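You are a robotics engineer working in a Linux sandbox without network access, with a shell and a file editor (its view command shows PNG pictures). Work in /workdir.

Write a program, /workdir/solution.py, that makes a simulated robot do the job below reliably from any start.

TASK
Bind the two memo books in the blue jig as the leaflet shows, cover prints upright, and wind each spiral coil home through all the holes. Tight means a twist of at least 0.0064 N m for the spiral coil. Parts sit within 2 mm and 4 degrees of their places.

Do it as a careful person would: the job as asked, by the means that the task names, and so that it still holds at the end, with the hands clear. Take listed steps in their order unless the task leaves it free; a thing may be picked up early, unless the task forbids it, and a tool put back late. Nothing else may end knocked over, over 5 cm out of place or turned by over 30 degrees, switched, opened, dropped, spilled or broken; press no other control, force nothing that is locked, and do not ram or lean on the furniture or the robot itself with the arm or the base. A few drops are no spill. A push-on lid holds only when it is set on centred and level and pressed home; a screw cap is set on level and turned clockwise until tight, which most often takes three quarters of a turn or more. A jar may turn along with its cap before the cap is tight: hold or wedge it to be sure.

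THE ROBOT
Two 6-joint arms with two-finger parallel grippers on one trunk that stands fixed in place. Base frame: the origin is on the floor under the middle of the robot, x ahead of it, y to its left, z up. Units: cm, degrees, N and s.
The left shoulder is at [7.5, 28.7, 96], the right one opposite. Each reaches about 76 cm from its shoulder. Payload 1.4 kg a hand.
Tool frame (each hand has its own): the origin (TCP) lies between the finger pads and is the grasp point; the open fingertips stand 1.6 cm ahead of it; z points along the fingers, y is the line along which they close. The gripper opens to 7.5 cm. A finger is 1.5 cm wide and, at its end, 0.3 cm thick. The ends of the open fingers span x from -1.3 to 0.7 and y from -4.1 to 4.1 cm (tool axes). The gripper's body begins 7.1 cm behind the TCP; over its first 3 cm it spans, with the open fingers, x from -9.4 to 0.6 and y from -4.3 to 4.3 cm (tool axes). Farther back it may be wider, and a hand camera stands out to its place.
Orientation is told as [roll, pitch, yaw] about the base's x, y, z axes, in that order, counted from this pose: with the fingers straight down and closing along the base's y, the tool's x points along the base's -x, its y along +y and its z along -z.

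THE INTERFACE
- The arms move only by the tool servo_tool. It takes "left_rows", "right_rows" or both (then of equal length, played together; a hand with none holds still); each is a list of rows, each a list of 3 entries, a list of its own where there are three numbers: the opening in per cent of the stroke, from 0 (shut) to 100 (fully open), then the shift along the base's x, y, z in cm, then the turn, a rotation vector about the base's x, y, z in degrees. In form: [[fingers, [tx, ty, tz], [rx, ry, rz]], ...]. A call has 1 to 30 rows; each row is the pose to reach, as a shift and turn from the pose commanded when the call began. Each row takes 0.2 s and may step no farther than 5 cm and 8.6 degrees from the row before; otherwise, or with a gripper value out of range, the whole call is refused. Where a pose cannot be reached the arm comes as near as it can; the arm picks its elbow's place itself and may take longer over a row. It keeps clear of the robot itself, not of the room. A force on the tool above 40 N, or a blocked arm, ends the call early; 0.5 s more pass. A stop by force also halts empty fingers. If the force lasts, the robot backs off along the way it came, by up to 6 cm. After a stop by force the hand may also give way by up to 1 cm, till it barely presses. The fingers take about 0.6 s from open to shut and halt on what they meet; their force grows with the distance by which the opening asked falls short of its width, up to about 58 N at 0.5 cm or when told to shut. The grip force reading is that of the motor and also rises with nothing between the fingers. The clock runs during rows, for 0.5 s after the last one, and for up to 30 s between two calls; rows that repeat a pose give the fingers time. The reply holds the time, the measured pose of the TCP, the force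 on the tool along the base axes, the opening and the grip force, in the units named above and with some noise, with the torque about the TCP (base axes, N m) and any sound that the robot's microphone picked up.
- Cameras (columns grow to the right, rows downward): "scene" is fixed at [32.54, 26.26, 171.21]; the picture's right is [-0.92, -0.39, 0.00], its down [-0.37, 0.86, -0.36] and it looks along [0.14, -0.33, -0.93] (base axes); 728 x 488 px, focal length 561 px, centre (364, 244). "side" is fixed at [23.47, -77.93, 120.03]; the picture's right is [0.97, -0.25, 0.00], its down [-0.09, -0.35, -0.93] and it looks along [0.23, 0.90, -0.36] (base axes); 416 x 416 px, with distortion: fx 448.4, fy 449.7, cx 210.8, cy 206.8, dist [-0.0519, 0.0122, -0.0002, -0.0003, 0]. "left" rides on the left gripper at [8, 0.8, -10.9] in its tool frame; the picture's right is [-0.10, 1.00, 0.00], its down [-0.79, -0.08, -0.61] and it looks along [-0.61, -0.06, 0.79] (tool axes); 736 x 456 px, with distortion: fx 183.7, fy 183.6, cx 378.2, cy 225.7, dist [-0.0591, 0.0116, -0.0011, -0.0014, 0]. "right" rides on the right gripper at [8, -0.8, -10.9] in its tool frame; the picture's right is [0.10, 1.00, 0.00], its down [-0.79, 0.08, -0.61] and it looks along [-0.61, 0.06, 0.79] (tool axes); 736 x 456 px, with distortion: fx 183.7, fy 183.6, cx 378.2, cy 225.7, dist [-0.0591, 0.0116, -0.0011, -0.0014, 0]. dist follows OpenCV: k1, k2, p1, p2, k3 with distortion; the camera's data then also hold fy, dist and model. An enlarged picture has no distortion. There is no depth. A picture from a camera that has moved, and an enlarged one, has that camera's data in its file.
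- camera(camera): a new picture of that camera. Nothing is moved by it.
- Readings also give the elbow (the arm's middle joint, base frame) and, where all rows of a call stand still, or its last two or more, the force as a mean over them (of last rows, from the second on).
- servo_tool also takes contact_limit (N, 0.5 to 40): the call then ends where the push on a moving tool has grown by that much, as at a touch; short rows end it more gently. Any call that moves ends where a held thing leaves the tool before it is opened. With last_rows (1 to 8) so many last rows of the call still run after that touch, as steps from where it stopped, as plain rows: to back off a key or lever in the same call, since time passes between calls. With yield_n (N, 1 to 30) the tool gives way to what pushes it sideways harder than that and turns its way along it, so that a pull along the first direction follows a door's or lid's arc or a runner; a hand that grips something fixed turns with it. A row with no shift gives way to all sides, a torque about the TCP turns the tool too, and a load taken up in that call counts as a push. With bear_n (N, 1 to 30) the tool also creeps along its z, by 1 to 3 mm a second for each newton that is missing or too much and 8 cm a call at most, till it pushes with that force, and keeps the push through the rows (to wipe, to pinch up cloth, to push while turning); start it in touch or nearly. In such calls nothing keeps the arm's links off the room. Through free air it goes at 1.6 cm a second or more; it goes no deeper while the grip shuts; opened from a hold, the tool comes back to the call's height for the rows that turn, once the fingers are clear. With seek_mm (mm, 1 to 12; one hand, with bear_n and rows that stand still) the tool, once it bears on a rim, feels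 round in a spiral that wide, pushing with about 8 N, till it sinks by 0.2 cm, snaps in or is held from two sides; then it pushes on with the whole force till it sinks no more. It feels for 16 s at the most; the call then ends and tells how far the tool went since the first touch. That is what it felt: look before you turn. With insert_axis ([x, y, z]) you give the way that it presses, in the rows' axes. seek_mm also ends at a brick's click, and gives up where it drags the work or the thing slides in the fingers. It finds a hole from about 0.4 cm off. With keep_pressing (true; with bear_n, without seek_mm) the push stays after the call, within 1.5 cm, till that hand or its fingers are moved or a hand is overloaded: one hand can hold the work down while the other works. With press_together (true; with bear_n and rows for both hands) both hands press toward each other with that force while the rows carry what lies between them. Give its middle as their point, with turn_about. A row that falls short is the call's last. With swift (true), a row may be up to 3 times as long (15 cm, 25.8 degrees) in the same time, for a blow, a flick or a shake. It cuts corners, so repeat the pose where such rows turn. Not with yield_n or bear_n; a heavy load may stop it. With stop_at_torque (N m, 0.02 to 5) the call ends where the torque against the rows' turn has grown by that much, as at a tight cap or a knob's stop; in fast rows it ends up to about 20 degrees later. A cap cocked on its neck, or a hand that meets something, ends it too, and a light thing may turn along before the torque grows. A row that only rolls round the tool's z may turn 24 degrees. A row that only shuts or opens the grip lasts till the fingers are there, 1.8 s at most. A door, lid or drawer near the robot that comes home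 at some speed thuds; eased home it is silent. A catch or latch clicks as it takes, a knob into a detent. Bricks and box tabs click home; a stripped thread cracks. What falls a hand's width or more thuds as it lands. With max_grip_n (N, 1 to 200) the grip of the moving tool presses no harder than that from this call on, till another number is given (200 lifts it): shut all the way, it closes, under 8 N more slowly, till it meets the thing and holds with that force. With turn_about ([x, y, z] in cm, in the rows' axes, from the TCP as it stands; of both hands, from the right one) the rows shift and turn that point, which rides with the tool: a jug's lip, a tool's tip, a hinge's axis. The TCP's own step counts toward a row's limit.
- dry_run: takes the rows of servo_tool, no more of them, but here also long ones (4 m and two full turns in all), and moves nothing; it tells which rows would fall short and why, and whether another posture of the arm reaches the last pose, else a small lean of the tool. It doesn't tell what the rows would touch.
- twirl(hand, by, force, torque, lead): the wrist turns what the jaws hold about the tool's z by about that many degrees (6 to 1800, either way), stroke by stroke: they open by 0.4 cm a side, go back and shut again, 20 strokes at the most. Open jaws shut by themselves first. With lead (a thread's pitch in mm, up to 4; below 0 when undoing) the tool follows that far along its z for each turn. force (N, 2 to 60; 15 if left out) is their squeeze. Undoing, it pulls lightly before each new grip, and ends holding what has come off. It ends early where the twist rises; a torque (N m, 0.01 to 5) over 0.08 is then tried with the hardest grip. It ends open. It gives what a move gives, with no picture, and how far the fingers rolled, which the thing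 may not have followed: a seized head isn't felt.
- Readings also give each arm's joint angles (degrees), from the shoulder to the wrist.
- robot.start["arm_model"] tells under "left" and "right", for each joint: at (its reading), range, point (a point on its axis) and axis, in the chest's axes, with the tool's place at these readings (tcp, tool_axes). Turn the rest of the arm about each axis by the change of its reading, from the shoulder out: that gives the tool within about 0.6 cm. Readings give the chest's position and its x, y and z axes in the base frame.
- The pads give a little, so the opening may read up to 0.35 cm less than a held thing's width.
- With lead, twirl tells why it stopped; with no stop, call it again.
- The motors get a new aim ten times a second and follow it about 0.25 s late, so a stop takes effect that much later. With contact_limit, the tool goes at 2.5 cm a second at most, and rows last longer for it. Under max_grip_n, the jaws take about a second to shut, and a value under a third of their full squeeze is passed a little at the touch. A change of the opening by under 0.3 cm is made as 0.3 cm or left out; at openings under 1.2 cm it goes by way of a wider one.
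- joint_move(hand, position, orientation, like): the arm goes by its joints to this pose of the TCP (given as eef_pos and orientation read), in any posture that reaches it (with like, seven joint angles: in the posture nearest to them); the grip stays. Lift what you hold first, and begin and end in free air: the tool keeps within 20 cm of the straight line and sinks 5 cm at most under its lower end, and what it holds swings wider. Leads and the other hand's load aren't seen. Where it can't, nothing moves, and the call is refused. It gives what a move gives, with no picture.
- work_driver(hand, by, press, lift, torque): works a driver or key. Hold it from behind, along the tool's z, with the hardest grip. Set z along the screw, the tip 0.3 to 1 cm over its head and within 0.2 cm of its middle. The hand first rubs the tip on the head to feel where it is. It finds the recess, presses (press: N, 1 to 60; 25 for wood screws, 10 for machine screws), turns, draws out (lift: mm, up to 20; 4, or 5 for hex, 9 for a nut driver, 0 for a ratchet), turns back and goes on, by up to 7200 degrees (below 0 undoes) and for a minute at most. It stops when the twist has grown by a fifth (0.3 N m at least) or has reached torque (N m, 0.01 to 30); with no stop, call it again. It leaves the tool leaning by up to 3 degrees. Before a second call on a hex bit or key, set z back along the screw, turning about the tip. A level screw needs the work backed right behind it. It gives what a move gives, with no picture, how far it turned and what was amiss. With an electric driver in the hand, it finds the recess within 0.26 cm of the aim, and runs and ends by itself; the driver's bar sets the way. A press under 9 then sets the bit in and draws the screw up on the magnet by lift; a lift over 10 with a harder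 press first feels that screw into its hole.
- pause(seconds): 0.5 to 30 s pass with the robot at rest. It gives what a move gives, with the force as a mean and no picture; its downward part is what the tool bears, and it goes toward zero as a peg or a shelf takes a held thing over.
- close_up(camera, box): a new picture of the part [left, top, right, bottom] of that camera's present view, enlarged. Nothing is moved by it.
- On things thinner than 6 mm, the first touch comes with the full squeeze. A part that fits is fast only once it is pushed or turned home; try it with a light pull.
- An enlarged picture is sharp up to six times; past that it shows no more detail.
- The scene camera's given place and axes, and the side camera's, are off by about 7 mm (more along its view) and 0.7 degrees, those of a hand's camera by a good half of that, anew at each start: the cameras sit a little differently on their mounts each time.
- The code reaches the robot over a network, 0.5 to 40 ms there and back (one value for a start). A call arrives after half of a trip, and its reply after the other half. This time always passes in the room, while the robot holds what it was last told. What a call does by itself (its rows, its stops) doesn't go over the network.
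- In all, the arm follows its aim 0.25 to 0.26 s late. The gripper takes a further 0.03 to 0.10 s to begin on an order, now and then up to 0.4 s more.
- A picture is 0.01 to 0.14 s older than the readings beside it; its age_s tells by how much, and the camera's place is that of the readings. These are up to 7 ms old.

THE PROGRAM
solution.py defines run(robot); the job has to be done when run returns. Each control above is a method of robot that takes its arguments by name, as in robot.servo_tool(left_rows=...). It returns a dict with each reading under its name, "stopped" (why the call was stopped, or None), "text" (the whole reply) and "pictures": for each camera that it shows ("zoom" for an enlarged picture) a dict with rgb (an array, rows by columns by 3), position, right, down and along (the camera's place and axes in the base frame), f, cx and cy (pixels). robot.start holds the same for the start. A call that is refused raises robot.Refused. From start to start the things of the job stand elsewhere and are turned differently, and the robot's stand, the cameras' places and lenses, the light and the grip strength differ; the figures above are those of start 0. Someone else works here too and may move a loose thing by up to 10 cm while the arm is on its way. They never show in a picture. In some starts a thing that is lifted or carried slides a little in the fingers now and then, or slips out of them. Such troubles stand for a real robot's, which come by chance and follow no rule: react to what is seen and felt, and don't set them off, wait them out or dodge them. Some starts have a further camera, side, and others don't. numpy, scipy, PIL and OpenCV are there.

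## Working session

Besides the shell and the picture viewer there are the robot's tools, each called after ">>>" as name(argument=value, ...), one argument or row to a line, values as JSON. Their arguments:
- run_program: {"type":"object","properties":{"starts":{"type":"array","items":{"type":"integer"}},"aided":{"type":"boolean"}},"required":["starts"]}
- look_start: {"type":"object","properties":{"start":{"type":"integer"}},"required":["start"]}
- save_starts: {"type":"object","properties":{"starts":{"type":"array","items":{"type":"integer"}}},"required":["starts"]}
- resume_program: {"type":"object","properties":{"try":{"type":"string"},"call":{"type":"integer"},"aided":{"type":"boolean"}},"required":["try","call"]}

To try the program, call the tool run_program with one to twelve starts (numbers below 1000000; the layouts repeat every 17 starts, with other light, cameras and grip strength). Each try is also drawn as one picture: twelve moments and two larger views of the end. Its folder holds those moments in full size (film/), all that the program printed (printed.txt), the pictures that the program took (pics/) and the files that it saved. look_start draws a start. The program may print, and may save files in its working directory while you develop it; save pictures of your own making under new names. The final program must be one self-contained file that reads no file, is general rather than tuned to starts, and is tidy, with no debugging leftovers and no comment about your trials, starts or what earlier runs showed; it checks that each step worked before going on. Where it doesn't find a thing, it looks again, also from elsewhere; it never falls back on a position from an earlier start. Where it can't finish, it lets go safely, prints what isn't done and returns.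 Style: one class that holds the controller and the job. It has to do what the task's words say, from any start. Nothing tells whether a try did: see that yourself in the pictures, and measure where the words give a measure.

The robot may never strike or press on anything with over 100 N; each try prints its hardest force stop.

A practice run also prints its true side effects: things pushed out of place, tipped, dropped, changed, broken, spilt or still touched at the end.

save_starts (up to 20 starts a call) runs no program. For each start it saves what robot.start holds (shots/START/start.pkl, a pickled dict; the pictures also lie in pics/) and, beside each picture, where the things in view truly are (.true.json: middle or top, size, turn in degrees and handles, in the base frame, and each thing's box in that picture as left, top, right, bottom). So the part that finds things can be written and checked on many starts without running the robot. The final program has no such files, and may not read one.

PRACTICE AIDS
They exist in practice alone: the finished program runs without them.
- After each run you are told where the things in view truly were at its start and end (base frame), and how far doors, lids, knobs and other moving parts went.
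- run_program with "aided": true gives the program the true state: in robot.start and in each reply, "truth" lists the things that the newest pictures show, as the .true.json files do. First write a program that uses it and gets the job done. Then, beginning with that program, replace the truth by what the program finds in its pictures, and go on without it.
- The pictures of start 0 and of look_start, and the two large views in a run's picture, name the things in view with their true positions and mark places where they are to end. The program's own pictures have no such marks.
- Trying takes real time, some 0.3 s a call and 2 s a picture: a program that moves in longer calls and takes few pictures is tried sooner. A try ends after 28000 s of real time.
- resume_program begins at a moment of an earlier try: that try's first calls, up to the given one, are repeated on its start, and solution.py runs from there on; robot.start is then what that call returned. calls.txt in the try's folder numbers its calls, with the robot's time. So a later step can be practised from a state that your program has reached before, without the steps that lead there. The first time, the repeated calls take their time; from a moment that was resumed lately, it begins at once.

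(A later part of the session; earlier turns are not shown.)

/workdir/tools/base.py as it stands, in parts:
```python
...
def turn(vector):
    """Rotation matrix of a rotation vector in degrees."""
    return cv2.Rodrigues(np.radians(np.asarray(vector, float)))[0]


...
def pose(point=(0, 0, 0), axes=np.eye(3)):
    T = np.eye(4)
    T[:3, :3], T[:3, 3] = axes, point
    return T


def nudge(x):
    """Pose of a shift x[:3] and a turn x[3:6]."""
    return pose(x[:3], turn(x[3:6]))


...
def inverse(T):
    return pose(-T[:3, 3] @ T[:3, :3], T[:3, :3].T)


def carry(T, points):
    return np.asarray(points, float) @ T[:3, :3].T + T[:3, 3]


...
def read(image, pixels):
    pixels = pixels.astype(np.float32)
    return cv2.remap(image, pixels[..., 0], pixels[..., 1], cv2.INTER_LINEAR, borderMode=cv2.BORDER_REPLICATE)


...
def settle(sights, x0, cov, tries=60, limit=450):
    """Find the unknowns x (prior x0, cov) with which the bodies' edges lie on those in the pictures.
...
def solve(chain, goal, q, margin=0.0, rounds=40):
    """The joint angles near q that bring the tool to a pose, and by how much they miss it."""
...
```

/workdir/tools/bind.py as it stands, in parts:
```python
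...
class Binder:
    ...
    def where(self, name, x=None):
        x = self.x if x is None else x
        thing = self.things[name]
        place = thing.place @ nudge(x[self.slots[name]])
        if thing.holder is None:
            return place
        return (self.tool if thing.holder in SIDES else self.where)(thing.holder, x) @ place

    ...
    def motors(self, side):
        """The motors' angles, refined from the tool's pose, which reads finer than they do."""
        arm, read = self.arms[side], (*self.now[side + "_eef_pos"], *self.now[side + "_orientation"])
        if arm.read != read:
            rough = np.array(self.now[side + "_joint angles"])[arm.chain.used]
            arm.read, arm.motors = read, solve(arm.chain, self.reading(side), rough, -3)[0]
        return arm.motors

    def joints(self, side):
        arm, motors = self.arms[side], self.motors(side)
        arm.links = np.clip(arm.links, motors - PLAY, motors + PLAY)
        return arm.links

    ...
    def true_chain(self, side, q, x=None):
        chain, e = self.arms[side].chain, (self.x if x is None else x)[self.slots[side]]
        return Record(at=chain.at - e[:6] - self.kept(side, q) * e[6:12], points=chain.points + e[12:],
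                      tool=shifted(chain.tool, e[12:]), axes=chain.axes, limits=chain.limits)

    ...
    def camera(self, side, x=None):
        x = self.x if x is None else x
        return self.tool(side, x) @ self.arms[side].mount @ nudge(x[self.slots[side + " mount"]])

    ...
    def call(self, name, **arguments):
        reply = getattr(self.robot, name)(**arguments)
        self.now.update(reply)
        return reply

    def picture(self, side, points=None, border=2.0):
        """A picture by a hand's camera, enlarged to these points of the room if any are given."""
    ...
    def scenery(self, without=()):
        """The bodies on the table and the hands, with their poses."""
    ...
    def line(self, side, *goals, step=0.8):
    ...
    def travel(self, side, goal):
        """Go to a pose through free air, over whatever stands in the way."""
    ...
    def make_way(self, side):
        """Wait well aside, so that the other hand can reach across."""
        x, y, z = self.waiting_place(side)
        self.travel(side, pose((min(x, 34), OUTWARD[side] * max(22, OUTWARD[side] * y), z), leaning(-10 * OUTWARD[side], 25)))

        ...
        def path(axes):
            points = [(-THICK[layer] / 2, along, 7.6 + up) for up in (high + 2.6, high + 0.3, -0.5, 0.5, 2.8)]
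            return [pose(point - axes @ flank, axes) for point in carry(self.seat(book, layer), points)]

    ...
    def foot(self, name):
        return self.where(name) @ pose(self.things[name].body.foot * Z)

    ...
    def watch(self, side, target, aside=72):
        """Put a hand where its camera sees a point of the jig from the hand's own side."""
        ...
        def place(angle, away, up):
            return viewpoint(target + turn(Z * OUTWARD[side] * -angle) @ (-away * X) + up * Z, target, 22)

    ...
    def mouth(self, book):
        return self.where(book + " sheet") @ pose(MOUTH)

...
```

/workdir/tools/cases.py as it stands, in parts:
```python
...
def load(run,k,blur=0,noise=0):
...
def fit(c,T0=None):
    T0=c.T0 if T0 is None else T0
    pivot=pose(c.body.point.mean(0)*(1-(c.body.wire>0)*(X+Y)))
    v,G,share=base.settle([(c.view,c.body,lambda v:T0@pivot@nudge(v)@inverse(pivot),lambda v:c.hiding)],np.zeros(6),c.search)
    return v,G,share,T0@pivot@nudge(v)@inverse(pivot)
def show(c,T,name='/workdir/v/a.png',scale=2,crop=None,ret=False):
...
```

```bash
cd /workdir; cat > solution.py <<'E'
import sys; sys.path.insert(0,'/workdir/tools')
from wrap import *
def run(robot):
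    d=Dbg(robot,'/workdir/runs/088_start120/state394.pkl').fix();d.cases=False
    side='left';book='right';load='left load';s=d
    held=lambda:inverse(s.tool(side))@s.foot(load)
    def over(*point):
        spin = s.things[load].heading - np.degrees(np.arctan2(held()[2, 1], held()[2, 0]))
        return s.mouth(book) @ pose(point, turn(Z * spin)) @ inverse(held())
    s.make_way('right');s.travel(side,over(0,0,3.8))
    print('heading',s.things[load].heading,'tool',s.tool(side))
    def measure(tag):
        view=s.picture(side,carry(s.where('jig'),s.things['jig'].body.point[::5]),2.5)
        T0=inverse(s.camera(side))@s.where('jig');C=inverse(s.camera(side))
        hiding=[(o,C@at,.25) for o,at in s.scenery(['jig'])]
        v,G,share=settle([(view,s.things['jig'].body,lambda v:T0@nudge(v),lambda v:hiding)],np.zeros(6),np.diag(np.square([1,1,1,2,2,2])))
        cam=s.where('jig')@inverse(T0@nudge(v))
        tool=cam@inverse(s.arms[side].mount@nudge(s.x[s.slots[side+' mount']]))
        q,miss=solve(s.true_chain(side,s.joints(side)),tool,s.joints(side),-5)
        t=[t['centre'] for t in s.now.get('truth',[]) if t['name']=='spiral coil' and t['centre'][2]>84]
        print(tag,'share %.2f'%share,'motors',s.motors(side),'true-motor',q-s.motors(side),'aim-motor',s.arms[side].aim-s.motors(side),'miss %.2f'%miss,'\n     belief',carry(s.foot(load),4.9*Z),'seen',carry(tool@held(),4.9*Z),'truth',t,'F',s.now['left_ft_force'])
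    measure('arrive')
    for p in[(0,0,2.8),(0,0,1.8),(-.2,-.25,1.8),(-.5,-.5,1.8),(-.5,.5,1.8),(.5,.5,1.8),(.5,-.5,1.8),(-.5,-.5,1.8),(-.5,-.5,3),(-.5,-.5,4),(-2,-.5,4),(1,-.5,4),(1,-.5,3),(1,-.5,2)]:
        s.line(side,over(*p),step=.5);measure(p)
E
```

```text
(no output)
```

>>> resume_program(
  try="088_start120",
  call=394,
  aided=true,
)

```text
start 120: the program ran to its end; ended at 796 s after 32 calls; force stops 0; side effects: w coil is still touched; picture: runs/090_start120/film.png
truly, at the start (base frame, cm): back board middle [42.8, 25.0, 78.4], turned -96.0 degrees; squared block middle [39.3, 25.4, 78.4], turned -96.0 degrees; ruled block middle [35.7, 25.8, 78.4], turned -96.0 degrees; front cover middle [32.1, 26.2, 78.4], turned -96.0 degrees; back board middle [40.2, -16.8, 78.4], turned -93.0 degrees; squared block middle [36.6, -16.6, 78.4], turned -93.0 degrees; ruled block middle [33.0, -16.5, 78.4], turned -93.0 degrees; front cover middle [29.4, -16.3, 78.4], turned -93.0 degrees; spiral coil middle [36.4, 12.4, 80.1], turned -113.0 degrees; spiral coil middle [33.3, 5.0, 80.1], turned -113.0 degrees; sheet rack middle [37.5, 25.6, 75.3], turned -96.0 degrees; peg board middle [34.8, 8.7, 76.1], turned -113.0 degrees; sheet rack middle [34.8, -16.6, 75.3], turned -93.0 degrees; type galley middle [41.5, -70.5, 74.4], turned -90.0 degrees; parts bin middle [12.0, 59.0, 109.3], turned 0.0 degrees
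truly, at the end (base frame, cm): back board middle [52.4, 12.1, 79.3], turned -90.0 degrees; squared block middle [52.1, 12.0, 79.4], turned -90.0 degrees; ruled block middle [51.7, 12.0, 79.5], turned -90.0 degrees; front cover middle [51.4, 12.0, 79.6], turned -90.0 degrees; back board middle [52.4, -3.4, 79.3], turned -90.0 degrees; squared block middle [52.1, -3.4, 79.4], turned -90.0 degrees; ruled block middle [51.7, -3.4, 79.5], turned -90.0 degrees; front cover middle [51.4, -3.4, 79.6], turned -90.0 degrees; spiral coil middle [52.3, 18.4, 81.0], turned -98.0 degrees; spiral coil middle [55.4, 2.4, 88.7], turned -83.0 degrees; leaflet middle [66.7, -4.8, 87.3], turned -87.0 degrees; peg board middle [35.0, 8.6, 76.1], turned -113.0 degrees; sheet rack middle [34.9, -16.6, 75.3], turned -93.0 degrees; sheet rack middle [37.3, 25.6, 75.3], turned -96.0 degrees
```

```bash
cd /workdir; cat runs/090_start120/log.txt | cut -c1-240
```

```text
   travel right room 11.33 need 2.0 0 0 q [ 20.5  -12.71 109.34  57.87  96.22   6.07]
   travel left room 1.71 need 1.56 0 4 q [28.53 67.31 20.   70.07 92.38 14.73]
heading -15 tool [[-0.88  0.25  0.41 55.51]
 [ 0.19  0.97 -0.17  2.54]
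 [-0.44 -0.07 -0.9  90.38]
 [ 0.    0.    0.    1.  ]]
arrive share 0.90 motors [28.38 66.59 21.45 68.16 92.78 14.44] true-motor [ 0.33  0.09  1.15 -0.46  0.05  0.29] aim-motor [-0.35  2.11 -2.43  1.08  0.34 -0.38] miss 0.00 
     belief [56.1   2.47 91.72] seen [55.93  2.41 91.01] truth [[55.3, 2.7, 90.6]] F [1.0, -1.8, 0.1]
(0, 0, 2.8) share 0.90 motors [28.36 62.74 31.7  63.37 92.23 14.78] true-motor [ 0.38  0.58 -0.34  0.04  0.38  0.2 ] aim-motor [-0.19 -1.35 -0.58 -0.25 -0.54  0.74] miss 0.00 
     belief [55.39  2.74 90.27] seen [55.39  2.6  89.96] truth [[54.9, 2.9, 89.8]] F [-0.6, 0.1, -2.8]
(0, 0, 1.8) share 0.86 motors [28.95 60.54 38.08 58.9  92.12 15.3 ] true-motor [ 0.06  1.11 -1.05  0.51  0.39  0.12] aim-motor [ 0.38 -1.58 -0.05 -0.25 -0.37  0.35] miss 0.00 
     belief [55.16  2.56 89.37] seen [55.13  2.38 88.89] truth [[54.6, 2.7, 88.7]] F [10.2, -4.3, 0.6]
(-0.2, -0.25, 1.8) share 0.85 motors [29.38 60.25 38.11 59.04 92.87 15.49] true-motor [ 0.1   1.09 -1.04  0.57  0.19  0.18] aim-motor [ 0.27 -1.5  -1.37  1.21  0.52  0.46] miss 0.00 
     belief [55.03  2.31 89.63] seen [54.92  2.11 89.14] truth [[54.4, 2.4, 89.0]] F [4.0, -1.8, -1.4]
(-0.5, -0.5, 1.8) share 0.83 motors [29.62 59.51 39.73 59.43 93.02 15.85] true-motor [ 0.09  0.65 -0.21  0.08  0.21  0.18] aim-motor [ 0.42 -1.38 -0.43  0.46  0.53  0.46] miss 0.00 
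     belief [54.38  2.43 89.38] seen [54.24  2.27 88.93] truth [[53.7, 2.6, 88.8]] F [0.9, -1.7, -0.5]
(-0.5, 0.5, 1.8) share 0.86 motors [28.41 57.47 43.82 56.43 92.26 14.54] true-motor [ 0.43  0.59 -0.16  0.01  0.36  0.26] aim-motor [-0.33 -1.66 -0.08 -0.32 -0.61 -0.44] miss 0.00 
     belief [54.63  3.11 89.38] seen [54.56  2.96 88.97] truth [[54.1, 3.2, 88.8]] F [9.0, -6.7, 1.4]
(0.5, 0.5, 1.8) share 0.90 motors [27.96 61.21 36.85 59.81 91.91 14.05] true-motor [ 0.38  0.45  0.05 -0.08  0.31  0.32] aim-motor [-0.37  1.75 -1.84  1.01 -0.46 -0.39] miss 0.00 
     belief [55.49  3.08 89.43] seen [55.36  2.98 88.92] truth [[54.8, 3.3, 88.8]] F [-10.2, 5.2, -1.7]
(0.5, -0.5, 1.8) share 0.87 motors [29.21 64.44 30.54 62.74 92.82 15.36] true-motor [ 0.04  0.44  0.06 -0.05  0.14  0.2 ] aim-motor [ 0.33  1.74 -1.74  1.13  0.52  0.49] miss 0.00 
     belief [55.64  2.16 89.48] seen [55.48  2.04 88.96] truth [[55.0, 2.3, 88.8]] F [-2.8, 1.7, 0.5]
(-0.5, -0.5, 1.8) share 0.84 motors [29.6  59.42 39.89 58.11 93.03 15.88] true-motor [ 0.1   0.77 -0.42  0.18  0.25  0.17] aim-motor [ 0.45 -1.29 -0.58  0.12  0.52  0.43] miss 0.00 
     belief [54.76  2.24 89.52] seen [54.68  2.05 89.06] truth [[54.2, 2.3, 88.9]] F [-0.7, 0.4, -1.7]
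(-0.5, -0.5, 3) share 0.86 motors [29.64 62.67 30.69 64.39 92.54 15.22] true-motor [ 0.07  0.29  0.37 -0.18  0.35  0.3 ] aim-motor [ 0.23  1.34 -1.    0.74 -0.56 -0.4 ] miss 0.00 
     belief [54.95  2.01 90.9 ] seen [54.78  1.89 90.38] truth [[54.3, 2.2, 90.2]] F [-5.8, 3.7, -0.8]
(-0.5, -0.5, 4) share 0.89 motors [29.02 66.51 22.63 69.95 92.43 14.96] true-motor [ 0.4   0.26  0.22 -0.15  0.3   0.32] aim-motor [-0.3   1.8  -3.61  1.37 -0.51 -0.28] miss 0.00 
     belief [54.91  2.3  90.97] seen [54.79  2.19 90.55] truth [[54.3, 2.5, 90.4]] F [0.0, -0.4, -0.8]
(-2, -0.5, 4) share 0.85 motors [30.08 57.49 38.52 62.35 93.11 16.33] true-motor [ 0.11  0.56 -0.01 -0.1   0.21  0.16] aim-motor [ 0.43 -1.31 -1.27 -0.07  0.63  0.4 ] miss 0.00 
     belief [53.65  2.34 91.61] seen [53.57  2.14 91.16] truth [[53.1, 2.4, 91.0]] F [3.7, -1.3, -0.6]
(1, -0.5, 4) share 0.90 motors [28.26 67.66 20.55 65.46 92.17 14.32] true-motor [ 0.37 -1.64  4.33 -2.33  0.23  0.25] aim-motor [-0.28  1.5  -1.53  1.09 -0.56 -0.29] miss 0.00 
     belief [57.14  1.89 91.55] seen [56.97  1.81 91.  ] truth [[56.5, 2.1, 90.8]] F [-2.6, -0.1, -0.2]
(1, -0.5, 3) share 0.88 motors [28.27 68.08 23.58 66.41 92.06 14.82] true-motor [ 0.36 -0.47  1.89 -1.07  0.29  0.2 ] aim-motor [-0.16  2.03 -4.56  2.05 -0.4   0.66] miss 0.00 
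     belief [56.08  2.42 89.34] seen [55.91  2.35 88.83] truth [[55.6, 2.5, 89.1]] F [-7.2, 3.9, -1.8]
(1, -0.5, 2) share 0.89 motors [28.85 68.35 22.82 66.31 92.68 15.1 ] true-motor [ 0.01 -0.45  2.16 -1.04  0.06  0.19] aim-motor [ 0.41  2.71 -3.8   2.35  0.55  0.5 ] miss 0.00 
     belief [56.2   2.23 89.49] seen [55.97  2.15 88.82] truth [[55.4, 2.4, 88.7]] F [-0.1, 1.8, 0.8]
```

```bash
cd /workdir/tools; export OMP_NUM_THREADS=1 OPENBLAS_NUM_THREADS=1; cat > /tmp/t.py <<'E'
from cases import *
st=pickle.load(open('/workdir/runs/088_start120/state394.pkl','rb'))
print('jig',(st['things']['jig'].place@nudge(st['x'][st['slots']['jig']])))
for n in('left','left mount','right','right mount'):print(n,st['x'][st['slots'][n]],np.sqrt(np.diag(st['cov']))[st['slots'][n]])
st=pickle.load(open('/workdir/runs/089_start120/state410.pkl','rb'))
for n in('left','left mount','right','right mount','jig','right sheet','left load'):print(n,st['x'][st['slots'][n]],np.sqrt(np.diag(st['cov']))[st['slots'][n]])
c=load('089',218);print(np.sqrt(np.diag(c.search)))
v,G,share,T=fit(c);print(v,share)
for s in([1,1,1,2,2,2],[.5,.5,.5,1,1,1],[2,2,2,3,3,3]):
    c.search=np.diag(np.square(s));v,G,share,T2=fit(c);print(v,share)
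show(c,T)
E
PYTHONPATH=. python3 /tmp/t.py
```

```text
Traceback (most recent call last):
  File "/tmp/t.py", line 1, in <module>
    from cases import *
  File "/workdir/tools/cases.py", line 3, in <module>
    import base
  File "/workdir/tools/base.py", line 3, in <module>
    import cv2
ModuleNotFoundError: No module named 'cv2'
```

View /workdir/v/a.png

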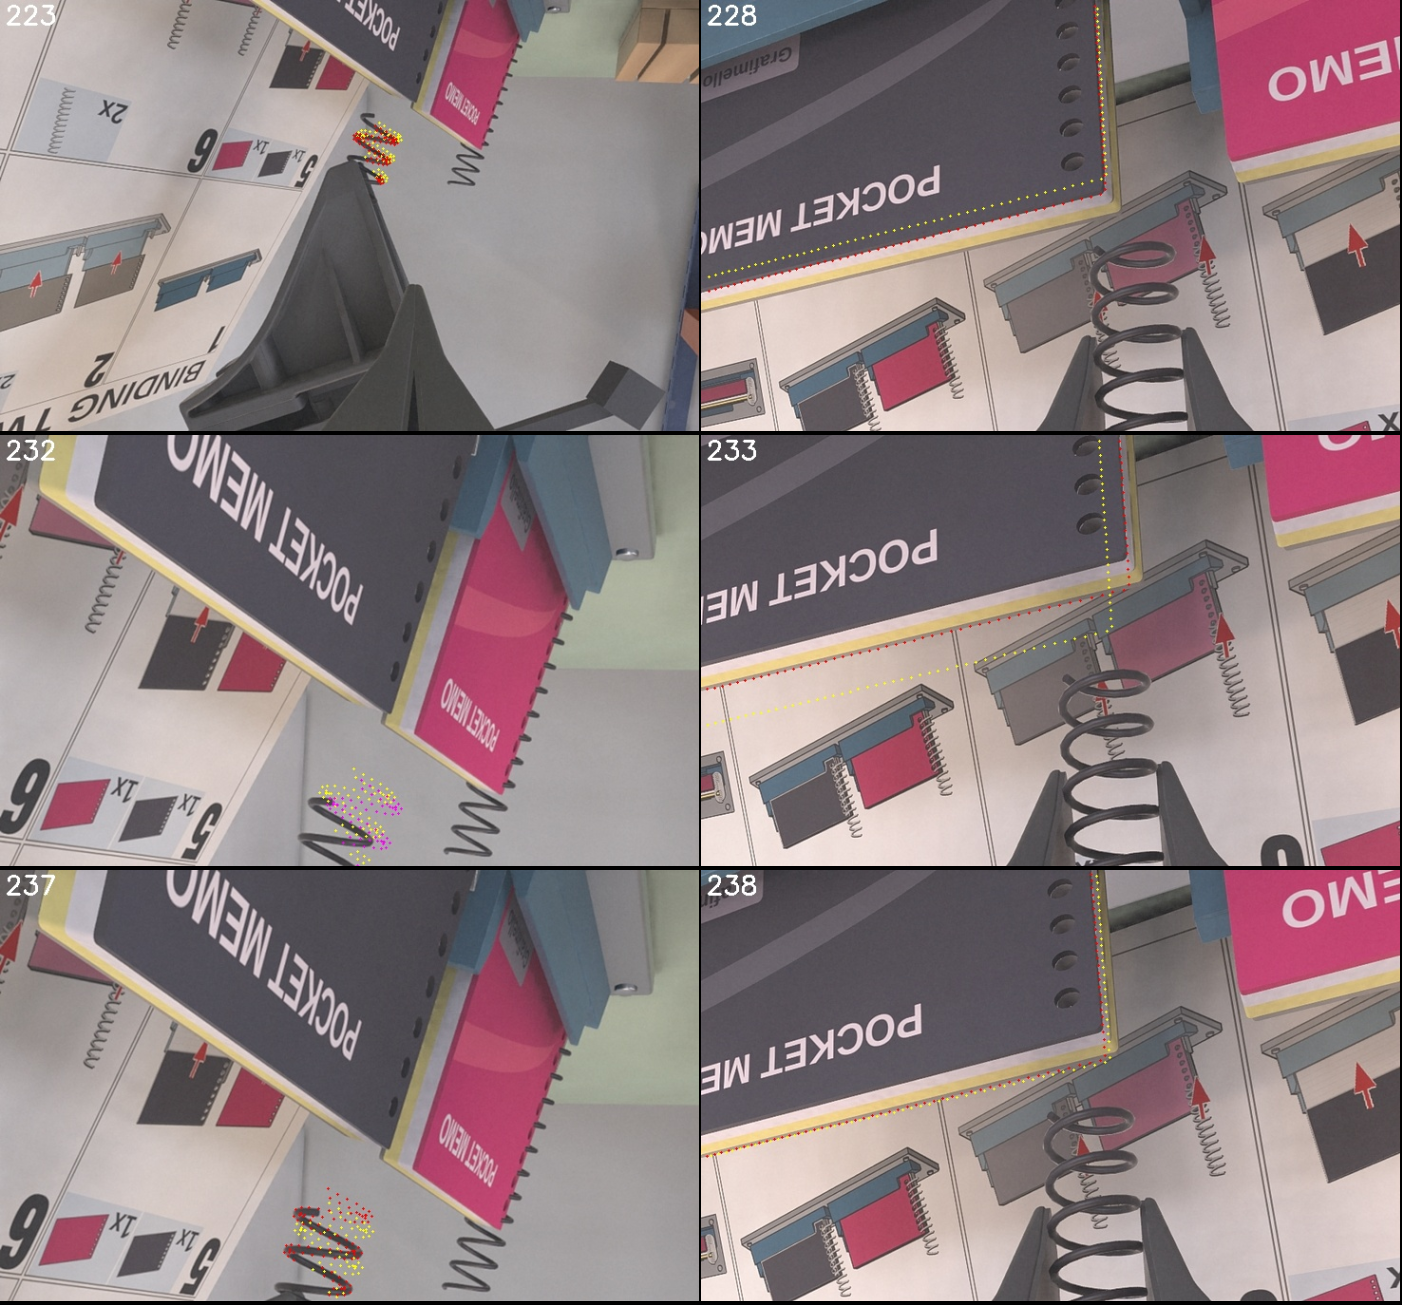

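```bash
cd /workdir/tools; export OMP_NUM_THREADS=1 OPENBLAS_NUM_THREADS=1; cp /tmp/t.py t_tmp.py; python3 t_tmp.py
```

```text
jig [[ 1.    0.01  0.   52.46]
 [-0.01  1.    0.    4.2 ]
 [-0.   -0.    1.   74.13]
 [ 0.    0.    0.    1.  ]]
left [ 0.29 -0.74 -0.3  -1.27 -0.23  0.23 -0.07  0.12 -0.05 -0.17  0.4  -0.3  -0.21  0.39 -0.26] [0.51 0.27 0.31 0.26 0.16 0.25 0.41 0.32 0.35 0.37 0.37 0.39 0.37 0.3  0.14]
left mount [-0.12 -0.01  0.31  0.08  0.31 -0.09] [0.03 0.02 0.02 0.09 0.1  0.08]
right [-1.58 -0.34 -0.46  1.53 -2.45  2.03  0.    0.02  0.01 -0.   -0.01  0.01  0.18 -0.36 -0.4 ] [0.53 0.32 0.41 0.32 0.2  0.3  0.47 0.47 0.47 0.47 0.47 0.47 0.37 0.3  0.15]
right mount [ 0.35 -0.04 -0.81 -0.04  0.06 -0.04] [0.03 0.03 0.02 0.11 0.11 0.09]
left [ 0.26 -0.76 -0.17 -1.21 -0.23  0.26  0.23  1.15  0.4  -0.66  0.07  0.87 -0.22  0.41 -0.29] [0.5  0.23 0.27 0.26 0.15 0.24 0.2  0.27 0.5  0.39 0.45 0.29 0.37 0.29 0.13]
left mount [-0.13 -0.01  0.31  0.09  0.33 -0.09] [0.03 0.02 0.02 0.09 0.1  0.08]
right [-1.43 -0.26 -0.54  1.56 -2.43  2.12 -0.05  0.25 -0.06  0.2  -0.15  0.07  0.19 -0.39 -0.4 ] [0.52 0.31 0.39 0.32 0.19 0.27 0.16 0.2  0.26 0.29 0.18 0.2  0.37 0.29 0.15]
right mount [ 0.35 -0.04 -0.81 -0.04  0.06 -0.04] [0.03 0.03 0.02 0.1  0.11 0.09]
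jig [ 2.22 -1.31  0.13 -0.09  0.06 -0.42] [0.29 0.47 0.08 0.07 0.08 0.47]
right sheet [ 0.07  0.06 -0.08 -0.01 -0.52 -0.01] [0.02 0.02 0.02 0.09 0.2  0.09]
left load [ 0.1   0.06  0.03 -0.   -0.11 -0.  ] [0.03 0.02 0.02 0.23 0.2  0.01]
[0.54 0.6  0.6  0.74 0.95 0.85]
[ 0.83 -0.33  1.81 -1.13 -1.89 -0.08] 0.8944099378881988
[ 0.83 -0.33  1.81 -1.13 -1.79 -0.09] 0.9057239057239057
[ 0.84 -0.33  1.8  -1.1  -1.57 -0.09] 0.9027777777777778
[ 0.83 -0.33  1.82 -1.14 -1.87 -0.08] 0.8792569659442725
```

```bash
cd /workdir; python3 - <<'E'
s=open('solution.py').read()
i=s.index("    measure('arrive')")
s=s[:i]+'''    measure('arrive')
    def rd(tag,r):
        p=r.get('pictures') or {}
        print(tag,r.get('time'),sorted(k for k in r if 'eef' in k),r.get('left_eef_pos'),r.get('left_orientation'),{k:np.round(v['position'],2) for k,v in p.items()})
    rd('cam',s.call('camera',camera='left'))
    s.watch('right',s.mouth(book)[:3,3]);rd('watch',s.now)
    rd('cam',s.call('camera',camera='left'))
    measure('watched')
    rd('pause',s.call('pause',seconds=1))
    rd('cam',s.call('camera',camera='left'))
    measure('paused')
    for p in[(0,0,1.8),(-.2,-.25,1.3)]:
        s.line(side,over(*p),step=.5);rd('line',s.now);rd('cam',s.call('camera',camera='left'));measure(p)
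        rd('pause',s.call('pause',seconds=1));rd('cam',s.call('camera',camera='left'));measure(p)
'''
open('solution.py','w').write(s)
E
```

```text
(no output)
```

>>> resume_program(
  try="088_start120",
  call=394,
  aided=true,
)

```text
start 120: the program ran to its end; ended at 781 s after 23 calls; force stops 0; side effects: w coil is still touched; picture: runs/091_start120/film.png
truly, at the start (base frame, cm): back board middle [42.8, 25.0, 78.4], turned -96.0 degrees; squared block middle [39.3, 25.4, 78.4], turned -96.0 degrees; ruled block middle [35.7, 25.8, 78.4], turned -96.0 degrees; front cover middle [32.1, 26.2, 78.4], turned -96.0 degrees; back board middle [40.2, -16.8, 78.4], turned -93.0 degrees; squared block middle [36.6, -16.6, 78.4], turned -93.0 degrees; ruled block middle [33.0, -16.5, 78.4], turned -93.0 degrees; front cover middle [29.4, -16.3, 78.4], turned -93.0 degrees; spiral coil middle [36.4, 12.4, 80.1], turned -113.0 degrees; spiral coil middle [33.3, 5.0, 80.1], turned -113.0 degrees; sheet rack middle [37.5, 25.6, 75.3], turned -96.0 degrees; peg board middle [34.8, 8.7, 76.1], turned -113.0 degrees; sheet rack middle [34.8, -16.6, 75.3], turned -93.0 degrees; type galley middle [41.5, -70.5, 74.4], turned -90.0 degrees; parts bin middle [12.0, 59.0, 109.3], turned 0.0 degrees
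truly, at the end (base frame, cm): back board middle [52.4, 12.1, 79.3], turned -90.0 degrees; squared block middle [52.1, 12.0, 79.4], turned -90.0 degrees; ruled block middle [51.7, 12.0, 79.5], turned -90.0 degrees; front cover middle [51.4, 12.0, 79.6], turned -90.0 degrees; back board middle [52.4, -3.4, 79.3], turned -90.0 degrees; squared block middle [52.1, -3.3, 79.4], turned -90.0 degrees; ruled block middle [51.7, -3.4, 79.5], turned -90.0 degrees; front cover middle [51.4, -3.4, 79.6], turned -90.0 degrees; spiral coil middle [52.3, 18.4, 81.0], turned -98.0 degrees; spiral coil middle [54.3, 2.6, 88.3], turned -84.0 degrees; leaflet middle [66.7, -4.8, 87.3], turned -87.0 degrees; sheet rack middle [34.9, -16.6, 75.3], turned -93.0 degrees; peg board middle [35.0, 8.6, 76.1], turned -113.0 degrees; sheet rack middle [37.3, 25.6, 75.3], turned -96.0 degrees
```

```bash
cd /workdir; cat runs/091_start120/log.txt | cut -c1-280
```

```text
   travel right room 11.33 need 2.0 0 0 q [ 20.5  -12.71 109.34  57.87  96.22   6.07]
   travel left room 1.71 need 1.56 0 4 q [28.53 67.31 20.   70.07 92.38 14.73]
heading -15 tool [[-0.89  0.25  0.39 55.41]
 [ 0.2   0.96 -0.17  2.54]
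 [-0.42 -0.08 -0.9  89.41]
 [ 0.    0.    0.    1.  ]]
arrive share 0.91 motors [28.29 67.6  21.47 68.11 92.14 14.38] true-motor [ 0.35 -0.49  2.6  -1.15  0.25  0.21] aim-motor [-0.26  1.1  -2.45  1.12 -0.52 -0.32] miss 0.00 
     belief [56.02  2.47 90.74] seen [55.78  2.46 89.88] truth [[55.2, 2.8, 89.6]] F [2.9, -2.7, 0.1]
cam None [] None None {'left': array([44.18,  7.15, 95.29])}
   watch 0.02 [72, 12, 8]
   travel right room 5.69 need 2.0 0 0 q [ 14.36  24.92 109.34  -2.92  41.21 -37.18]
watch 771.4 ['left_eef_pos', 'right_eef_pos'] [55.08, 3.13, 87.05] [-3.4, -20.8, -12.9] {}
cam None [] None None {'left': array([44.31,  7.17, 94.47])}
watched share 0.93 motors [28.22 70.4  19.18 69.46 92.08 14.31] true-motor [ 0.38 -0.32  1.73 -0.9   0.28  0.21] aim-motor [-0.19 -1.69 -0.16 -0.22 -0.46 -0.25] miss 0.00 
     belief [55.92  2.58 89.13] seen [55.74  2.52 88.55] truth [[55.3, 2.8, 88.5]] F [-1.9, 0.2, -1.8]
pause 773.1 ['left_eef_pos', 'right_eef_pos'] [55.21, 3.08, 88.11] [-3.7, -21.8, -12.8] {}
cam None [] None None {'left': array([44.34,  7.15, 95.28])}
paused share 0.94 motors [28.2  69.58 18.55 69.88 92.07 14.28] true-motor [ 0.36  2.71 -4.42  2.09  0.24  0.23] aim-motor [-0.17 -0.87  0.47 -0.64 -0.44 -0.23] miss 0.04 
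     belief [56.    2.56 90.1 ] seen [55.98  2.42 89.64] truth [[55.4, 2.7, 89.5]] F [2.1, -0.5, -0.2]
line 775.8 ['left_eef_pos', 'right_eef_pos'] [54.44, 2.75, 88.91] [-4.1, -24.1, -12.3] {}
cam None [] None None {'left': array([43.27,  6.85, 95.62])}
(0, 0, 1.8) share 0.92 motors [29.02 58.38 39.12 58.23 92.78 15.24] true-motor [ 0.05  0.68 -0.38  0.16  0.17  0.19] aim-motor [ 0.3   0.58 -1.09  0.42  0.46  0.41] miss 0.00 
     belief [55.3   2.56 90.93] seen [55.25  2.39 90.54] truth [[54.7, 2.7, 90.4]] F [-5.9, 4.1, -1.1]
pause 777.5 ['left_eef_pos', 'right_eef_pos'] [54.46, 2.73, 88.94] [-4.1, -24.2, -12.3] {}
cam None [] None None {'left': array([43.28,  6.84, 95.63])}
(0, 0, 1.8) share 0.92 motors [29.03 58.34 39.16 58.13 92.82 15.24] true-motor [ 0.05  0.72 -0.46  0.22  0.15  0.19] aim-motor [ 0.29  0.62 -1.13  0.51  0.43  0.41] miss 0.00 
     belief [55.32  2.54 90.96] seen [55.26  2.36 90.57] truth [[54.7, 2.7, 90.4]] F [-6.9, 3.8, -2.0]
line 779.6 ['left_eef_pos', 'right_eef_pos'] [53.97, 2.71, 86.8] [-3.5, -22.3, -12.5] {}
cam None [] None None {'left': array([42.99,  6.7 , 93.89])}
(-0.2, -0.25, 1.3) share 0.86 motors [29.31 59.54 41.31 56.78 92.92 15.54] true-motor [ 0.04  0.68 -0.44  0.21  0.13  0.21] aim-motor [ 0.42  1.43 -0.29 -0.04  0.5   0.48] miss 0.00 
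     belief [54.91  2.48 88.89] seen [54.84  2.31 88.42] truth [[54.3, 2.6, 88.3]] F [0.1, -0.1, 2.8]
pause 781.3 ['left_eef_pos', 'right_eef_pos'] [53.95, 2.7, 86.77] [-3.5, -22.2, -12.5] {}
cam None [] None None {'left': array([42.98,  6.7 , 93.87])}
(-0.2, -0.25, 1.3) share 0.87 motors [29.32 59.66 41.12 56.94 92.9  15.56] true-motor [ 0.03  0.68 -0.45  0.2   0.11  0.19] aim-motor [ 0.41  1.3  -0.1  -0.2   0.52  0.46] miss 0.00 
     belief [54.94  2.45 88.87] seen [54.83  2.3  88.39] truth [[54.3, 2.6, 88.3]] F [1.6, -0.4, 2.0]
```

```bash
cd /workdir; cat tools/fake.py; for r in runs/088_*; do echo $r $(grep "travel" $r/log.txt | sed 's/.*q \[//; s/\]//' | awk '{print int($3)}' | sort -n | head -8 | tr '\n' ' '); grep "plan coil\|plan wind" $r/log.txt; done
```

```text
import sys,pickle,json,glob,time
sys.path.insert(0,'/workdir/tools')
import bind
from bind import *
np.set_printoptions(precision=2,suppress=True,linewidth=220)
JIGS=[(62,-.5),(52,4.5),(47,9.5),(52,9.5),(62,9.5),(52,-.5),(57,4.5),(47,9.5),(57,9.5),(57,4.5),(52,9.5),(52,4.5),(47,-.5),(52,14.5),(52,4.5),(62,-.5),(52,9.5)]
def layout(s):
    T={}
    for f in sorted(glob.glob(f'/workdir/shots/{s}/pics/*.true.json')):
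        for t in json.load(open(f))['things']:T[(t['name'],tuple(t['centre']))]=t
    r=sorted([t for t in T.values() if t['name']=='sheet rack'],key=lambda t:-t['centre'][1]);b=[t for t in T.values() if t['name']=='peg board'][0]
    f=lambda t:(*t['centre'][:2],t['yaw']+90)
    return {'jig':(*JIGS[s],0),'left rack':f(r[0]),'right rack':f(r[1]),'peg board':f(b)}
def random_layout(k):
    r=np.random.default_rng(k);J=np.array(JIGS[r.integers(17)]);J=np.array([J[0],JIGS[r.integers(17)][1]])
    while 1:
        L={'jig':(*J,0),'left rack':(J[0]-r.uniform(4,19),J[1]+r.uniform(15,28),r.uniform(-37,37)),'right rack':(J[0]-r.uniform(4,19),J[1]-r.uniform(15,28),r.uniform(-37,37)),'peg board':(J[0]-r.uniform(8,21),J[1]+r.uniform(-8,9),r.uniform(-37,37))}
        half={'jig':(4,16),'left rack':(6.9,6.4),'right rack':(6.9,6.4),'peg board':(2.5,7)}
        R={n:((v[0],v[1]),(2*half[n][0]+1.,2*half[n][1]+1.),v[2]) for n,v in L.items()};N=list(R)
        if not any(cv2.rotatedRectangleIntersection(R[a],R[b])[0] for i,a in enumerate(N) for b in N[:i]):return L
class Robot:
    class Refused(Exception):pass
    def __init__(s,k):s.start=pickle.load(open(f'/workdir/shots/{k%17}/start.pkl','rb'))
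class Fake(Binder):
    verbose=False
    def __init__(s,k,L=None):
        s.q={};s.L=L or (layout(k%17) if k<1000 else random_layout(k));s.log=[];s.phase='';s.worst={};s.caught=False
        super().__init__(Robot(k))
        r=np.random.default_rng(k)
        for side in SIDES:
            if k>=17:s.x[s.slots[side].start:][:6]=r.normal(0,1,6)*[1.5,.7,.8,3,1.3,2.2]+[0,-1,.5,0,0,0]
    def motors(s,side):
        if side not in s.q:s.q[side]=super().motors(side)
        return s.q[side]
    def joints(s,side):return s.motors(side)
    def flag(s,what,v):
        import inspect
        where='/'.join(f.function for f in inspect.stack()[2:7] if f.function not in('persist','work','line','<module>','main','drive'))
        key=(s.phase,where,what);s.worst[key]=max(s.worst.get(key,0),v)
    def drive(s,side,path,slack=False,**o):
        P=[s.tool(side,q=q) for q in path];pts=s.outline(side,slip=0)
        skip=[side+' rack','jig','left sheet','right sheet','left coil','right coil','coil'] if s.inline else []
        if s.inline and s.phase.startswith('bind'):skip=skip[1:]+['coils','peg board']
        r=s.room_left(pts,P,s.obstacles(side,skip))
        r=min(r,s.arm_room(side,path,s.obstacles(side)))
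        if r<.7 and s.inline:s.flag('tight by',.7-r)
        step=np.abs(np.diff([s.q[side]]+list(path),axis=0)).max()
        if step>12:s.flag('jump',step)
        s.q[side]=np.array(path[-1])
    inline=False
    def line(s,side,*g,**o):
        s.inline=True;super().line(side,*g,**o);s.inline=False
        m=np.linalg.norm(gap(s.tool(side),g[-1])*[1,1,1,.26,.26,.26])
        if m>.15:s.flag('miss',m)
    def grip(s,side,opening,force=200):
        s.arms[side].opening=opening
        if opening==0 and force==20:opening=1.72
        elif opening==0 and force==3:opening=1.72
        elif opening==0:opening=THICK[min(3,s.laid[side])]-.05
        s.now[side+'_opening']=opening;return opening
    def picture(s,side,*a,**k):return Record(side=side)
    def weigh(s,*a,**k):return True
    def check_load(s,*a,**k):pass
    def sight_coil(s,side,w):return s.things[side+' load'].body.foot
    def sheet_error(s,side,book):
        name,layer=book+' sheet',s.laid[book]-1
        s.expect(name,solid(sheet_parts(book,layer),1,True),inverse(s.where('jig'))@s.seat(book,layer),[0]*6,'jig');return 0,0,1e-3
    def discover(s,view,name,parts,xs,ys,yaws):
        x,y,a=s.L[name]
        if not(xs[0]<x<xs[1] and ys[0]<y<ys[1]):s.flag('outside search '+name,1)
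        s.expect(name,parts,pose((x,y,74),turn(Z*a)),[0]*6);return True
    def find_ends(s,view,name,low,high):
        if name.endswith('load'):return s.things[name].body.foot
        s.dn=getattr(s,'dn',0)+1;return high-1-(7.1 if s.dn%3!=1 else 6)
    def probe(s,*a):pass
    probe2=probe
    def mark(s,what,side):
        if what=='step':s.phase=side
    def note(s,*a):
        t=' '.join(str(np.round(v,2) if isinstance(v,(float,np.floating)) else v) for v in a)
        if s.verbose and a[0]!='travel':print('   ',t)
        if a[0]=='TROUBLE':s.log.append(s.phase+': '+t)
        if a[0]=='plan' and a[3]>3 or a[0] in('plan coil','plan press','plan wind','watch','touch') and a[1]>2.5:s.log.append(t)
        if a[0]=='travel' and a[3]<.5:s.flag('travel tight',.5-a[3])
bind.reach_of_colour=lambda *a:4
def main(k):
    f=Fake(k);f.verbose=len(sys.argv)==2 and '-' not in sys.argv[1];t=time.process_time()
    import io,contextlib
    o=io.StringIO()
    with contextlib.redirect_stdout(sys.stdout if f.verbose else o):f.work()
    out=f"{k} {[tuple(np.round(v).astype(int).tolist()) for v in f.L.values()]} {o.getvalue()[:70].strip()} {time.process_time()-t:.0f}s"
    for l in dict.fromkeys(f.log):out+='\n     '+l[:150]
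    for k,v in f.worst.items():out+=f"\n     {k[0][-28:]} {k[1]} {k[2]} {v:.2f}"
    return out
if __name__=='__main__':
    ks=[k for a in sys.argv[1:] for k in(range(int(a.split('-')[0]),int(a.split('-')[1])+1) if '-' in a else [int(a)])]
    from multiprocessing import Pool
    if len(ks)==1:print(main(ks[0]))
    else:
        with Pool(2) as p:
            for o in p.imap(main,ks):print(o,flush=True)
runs/088_start109 67 72 86 88 89 89 90 90
   plan coil 0.39 ['left', 40, 3.2] -30 0
   plan wind 0.07 left [60, 34]
   plan coil 1.06 ['left', 40, 3.2] -45 0
   plan wind 0.94 right [60, 34]
runs/088_start114 45 78 78 79 80 80 86 86
   plan coil 0.27 ['left', 40, 3.2] -15 0
   plan wind 0.02 left [60, 34]
   plan coil 0.02 ['right', 40, 3.2] 0 0
   plan wind 1.05 right [60, 34]
runs/088_start116 27 59 72 74 80 82 83 83
   plan coil 0.04 ['left', 40, 3.2] 0 0
   plan wind 0.07 left [60, 34]
   plan coil 0.48 ['right', 50, 3.2] 0 0
   plan wind 0.94 right [60, 34]
runs/088_start117 21 32 33 36 39 41 43 46
   plan coil 1.95 ['left', 60, 4.4] -45 0
   plan wind 1.2 left [60, 2]
   plan coil 2.17 ['right', 60, 4.4] -30 15
   plan wind 1.0 right [60, 34]
runs/088_start118 31 65 67 68 70 70 73 73
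   plan coil 0.68 ['left', 40, 3.2] 60 0
   plan wind 0.16 left [60, 34]
   plan coil 0.84 ['left', 40, 3.2] 30 0
   plan wind 1.0 right [60, 34]
runs/088_start119 20 29 30 32 33 36 37 40
   plan coil 1.47 ['left', 60, 4.4] 0 0
   plan wind 0.89 left [60, 10]
   plan coil 2.36 ['right', 60, 3.2] 0 30
   plan wind 1.48 right [60, 26]
runs/088_start120 20 40 45 61 78 79 80 81
   plan coil 0.22 ['left', 40, 3.2] -15 0
   plan wind 0.09 left [60, 34]
   plan coil 1.36 ['left', 40, 3.2] -45 -15
   plan wind 1.03 right [60, 34]
runs/088_start50 31 65 68 68 70 70 72 74
   plan coil 0.71 ['left', 40, 3.2] 60 0
   plan wind 0.1 left [60, 34]
   plan coil 0.84 ['left', 40, 3.2] 30 0
   plan wind 1.09 right [60, 34]
```

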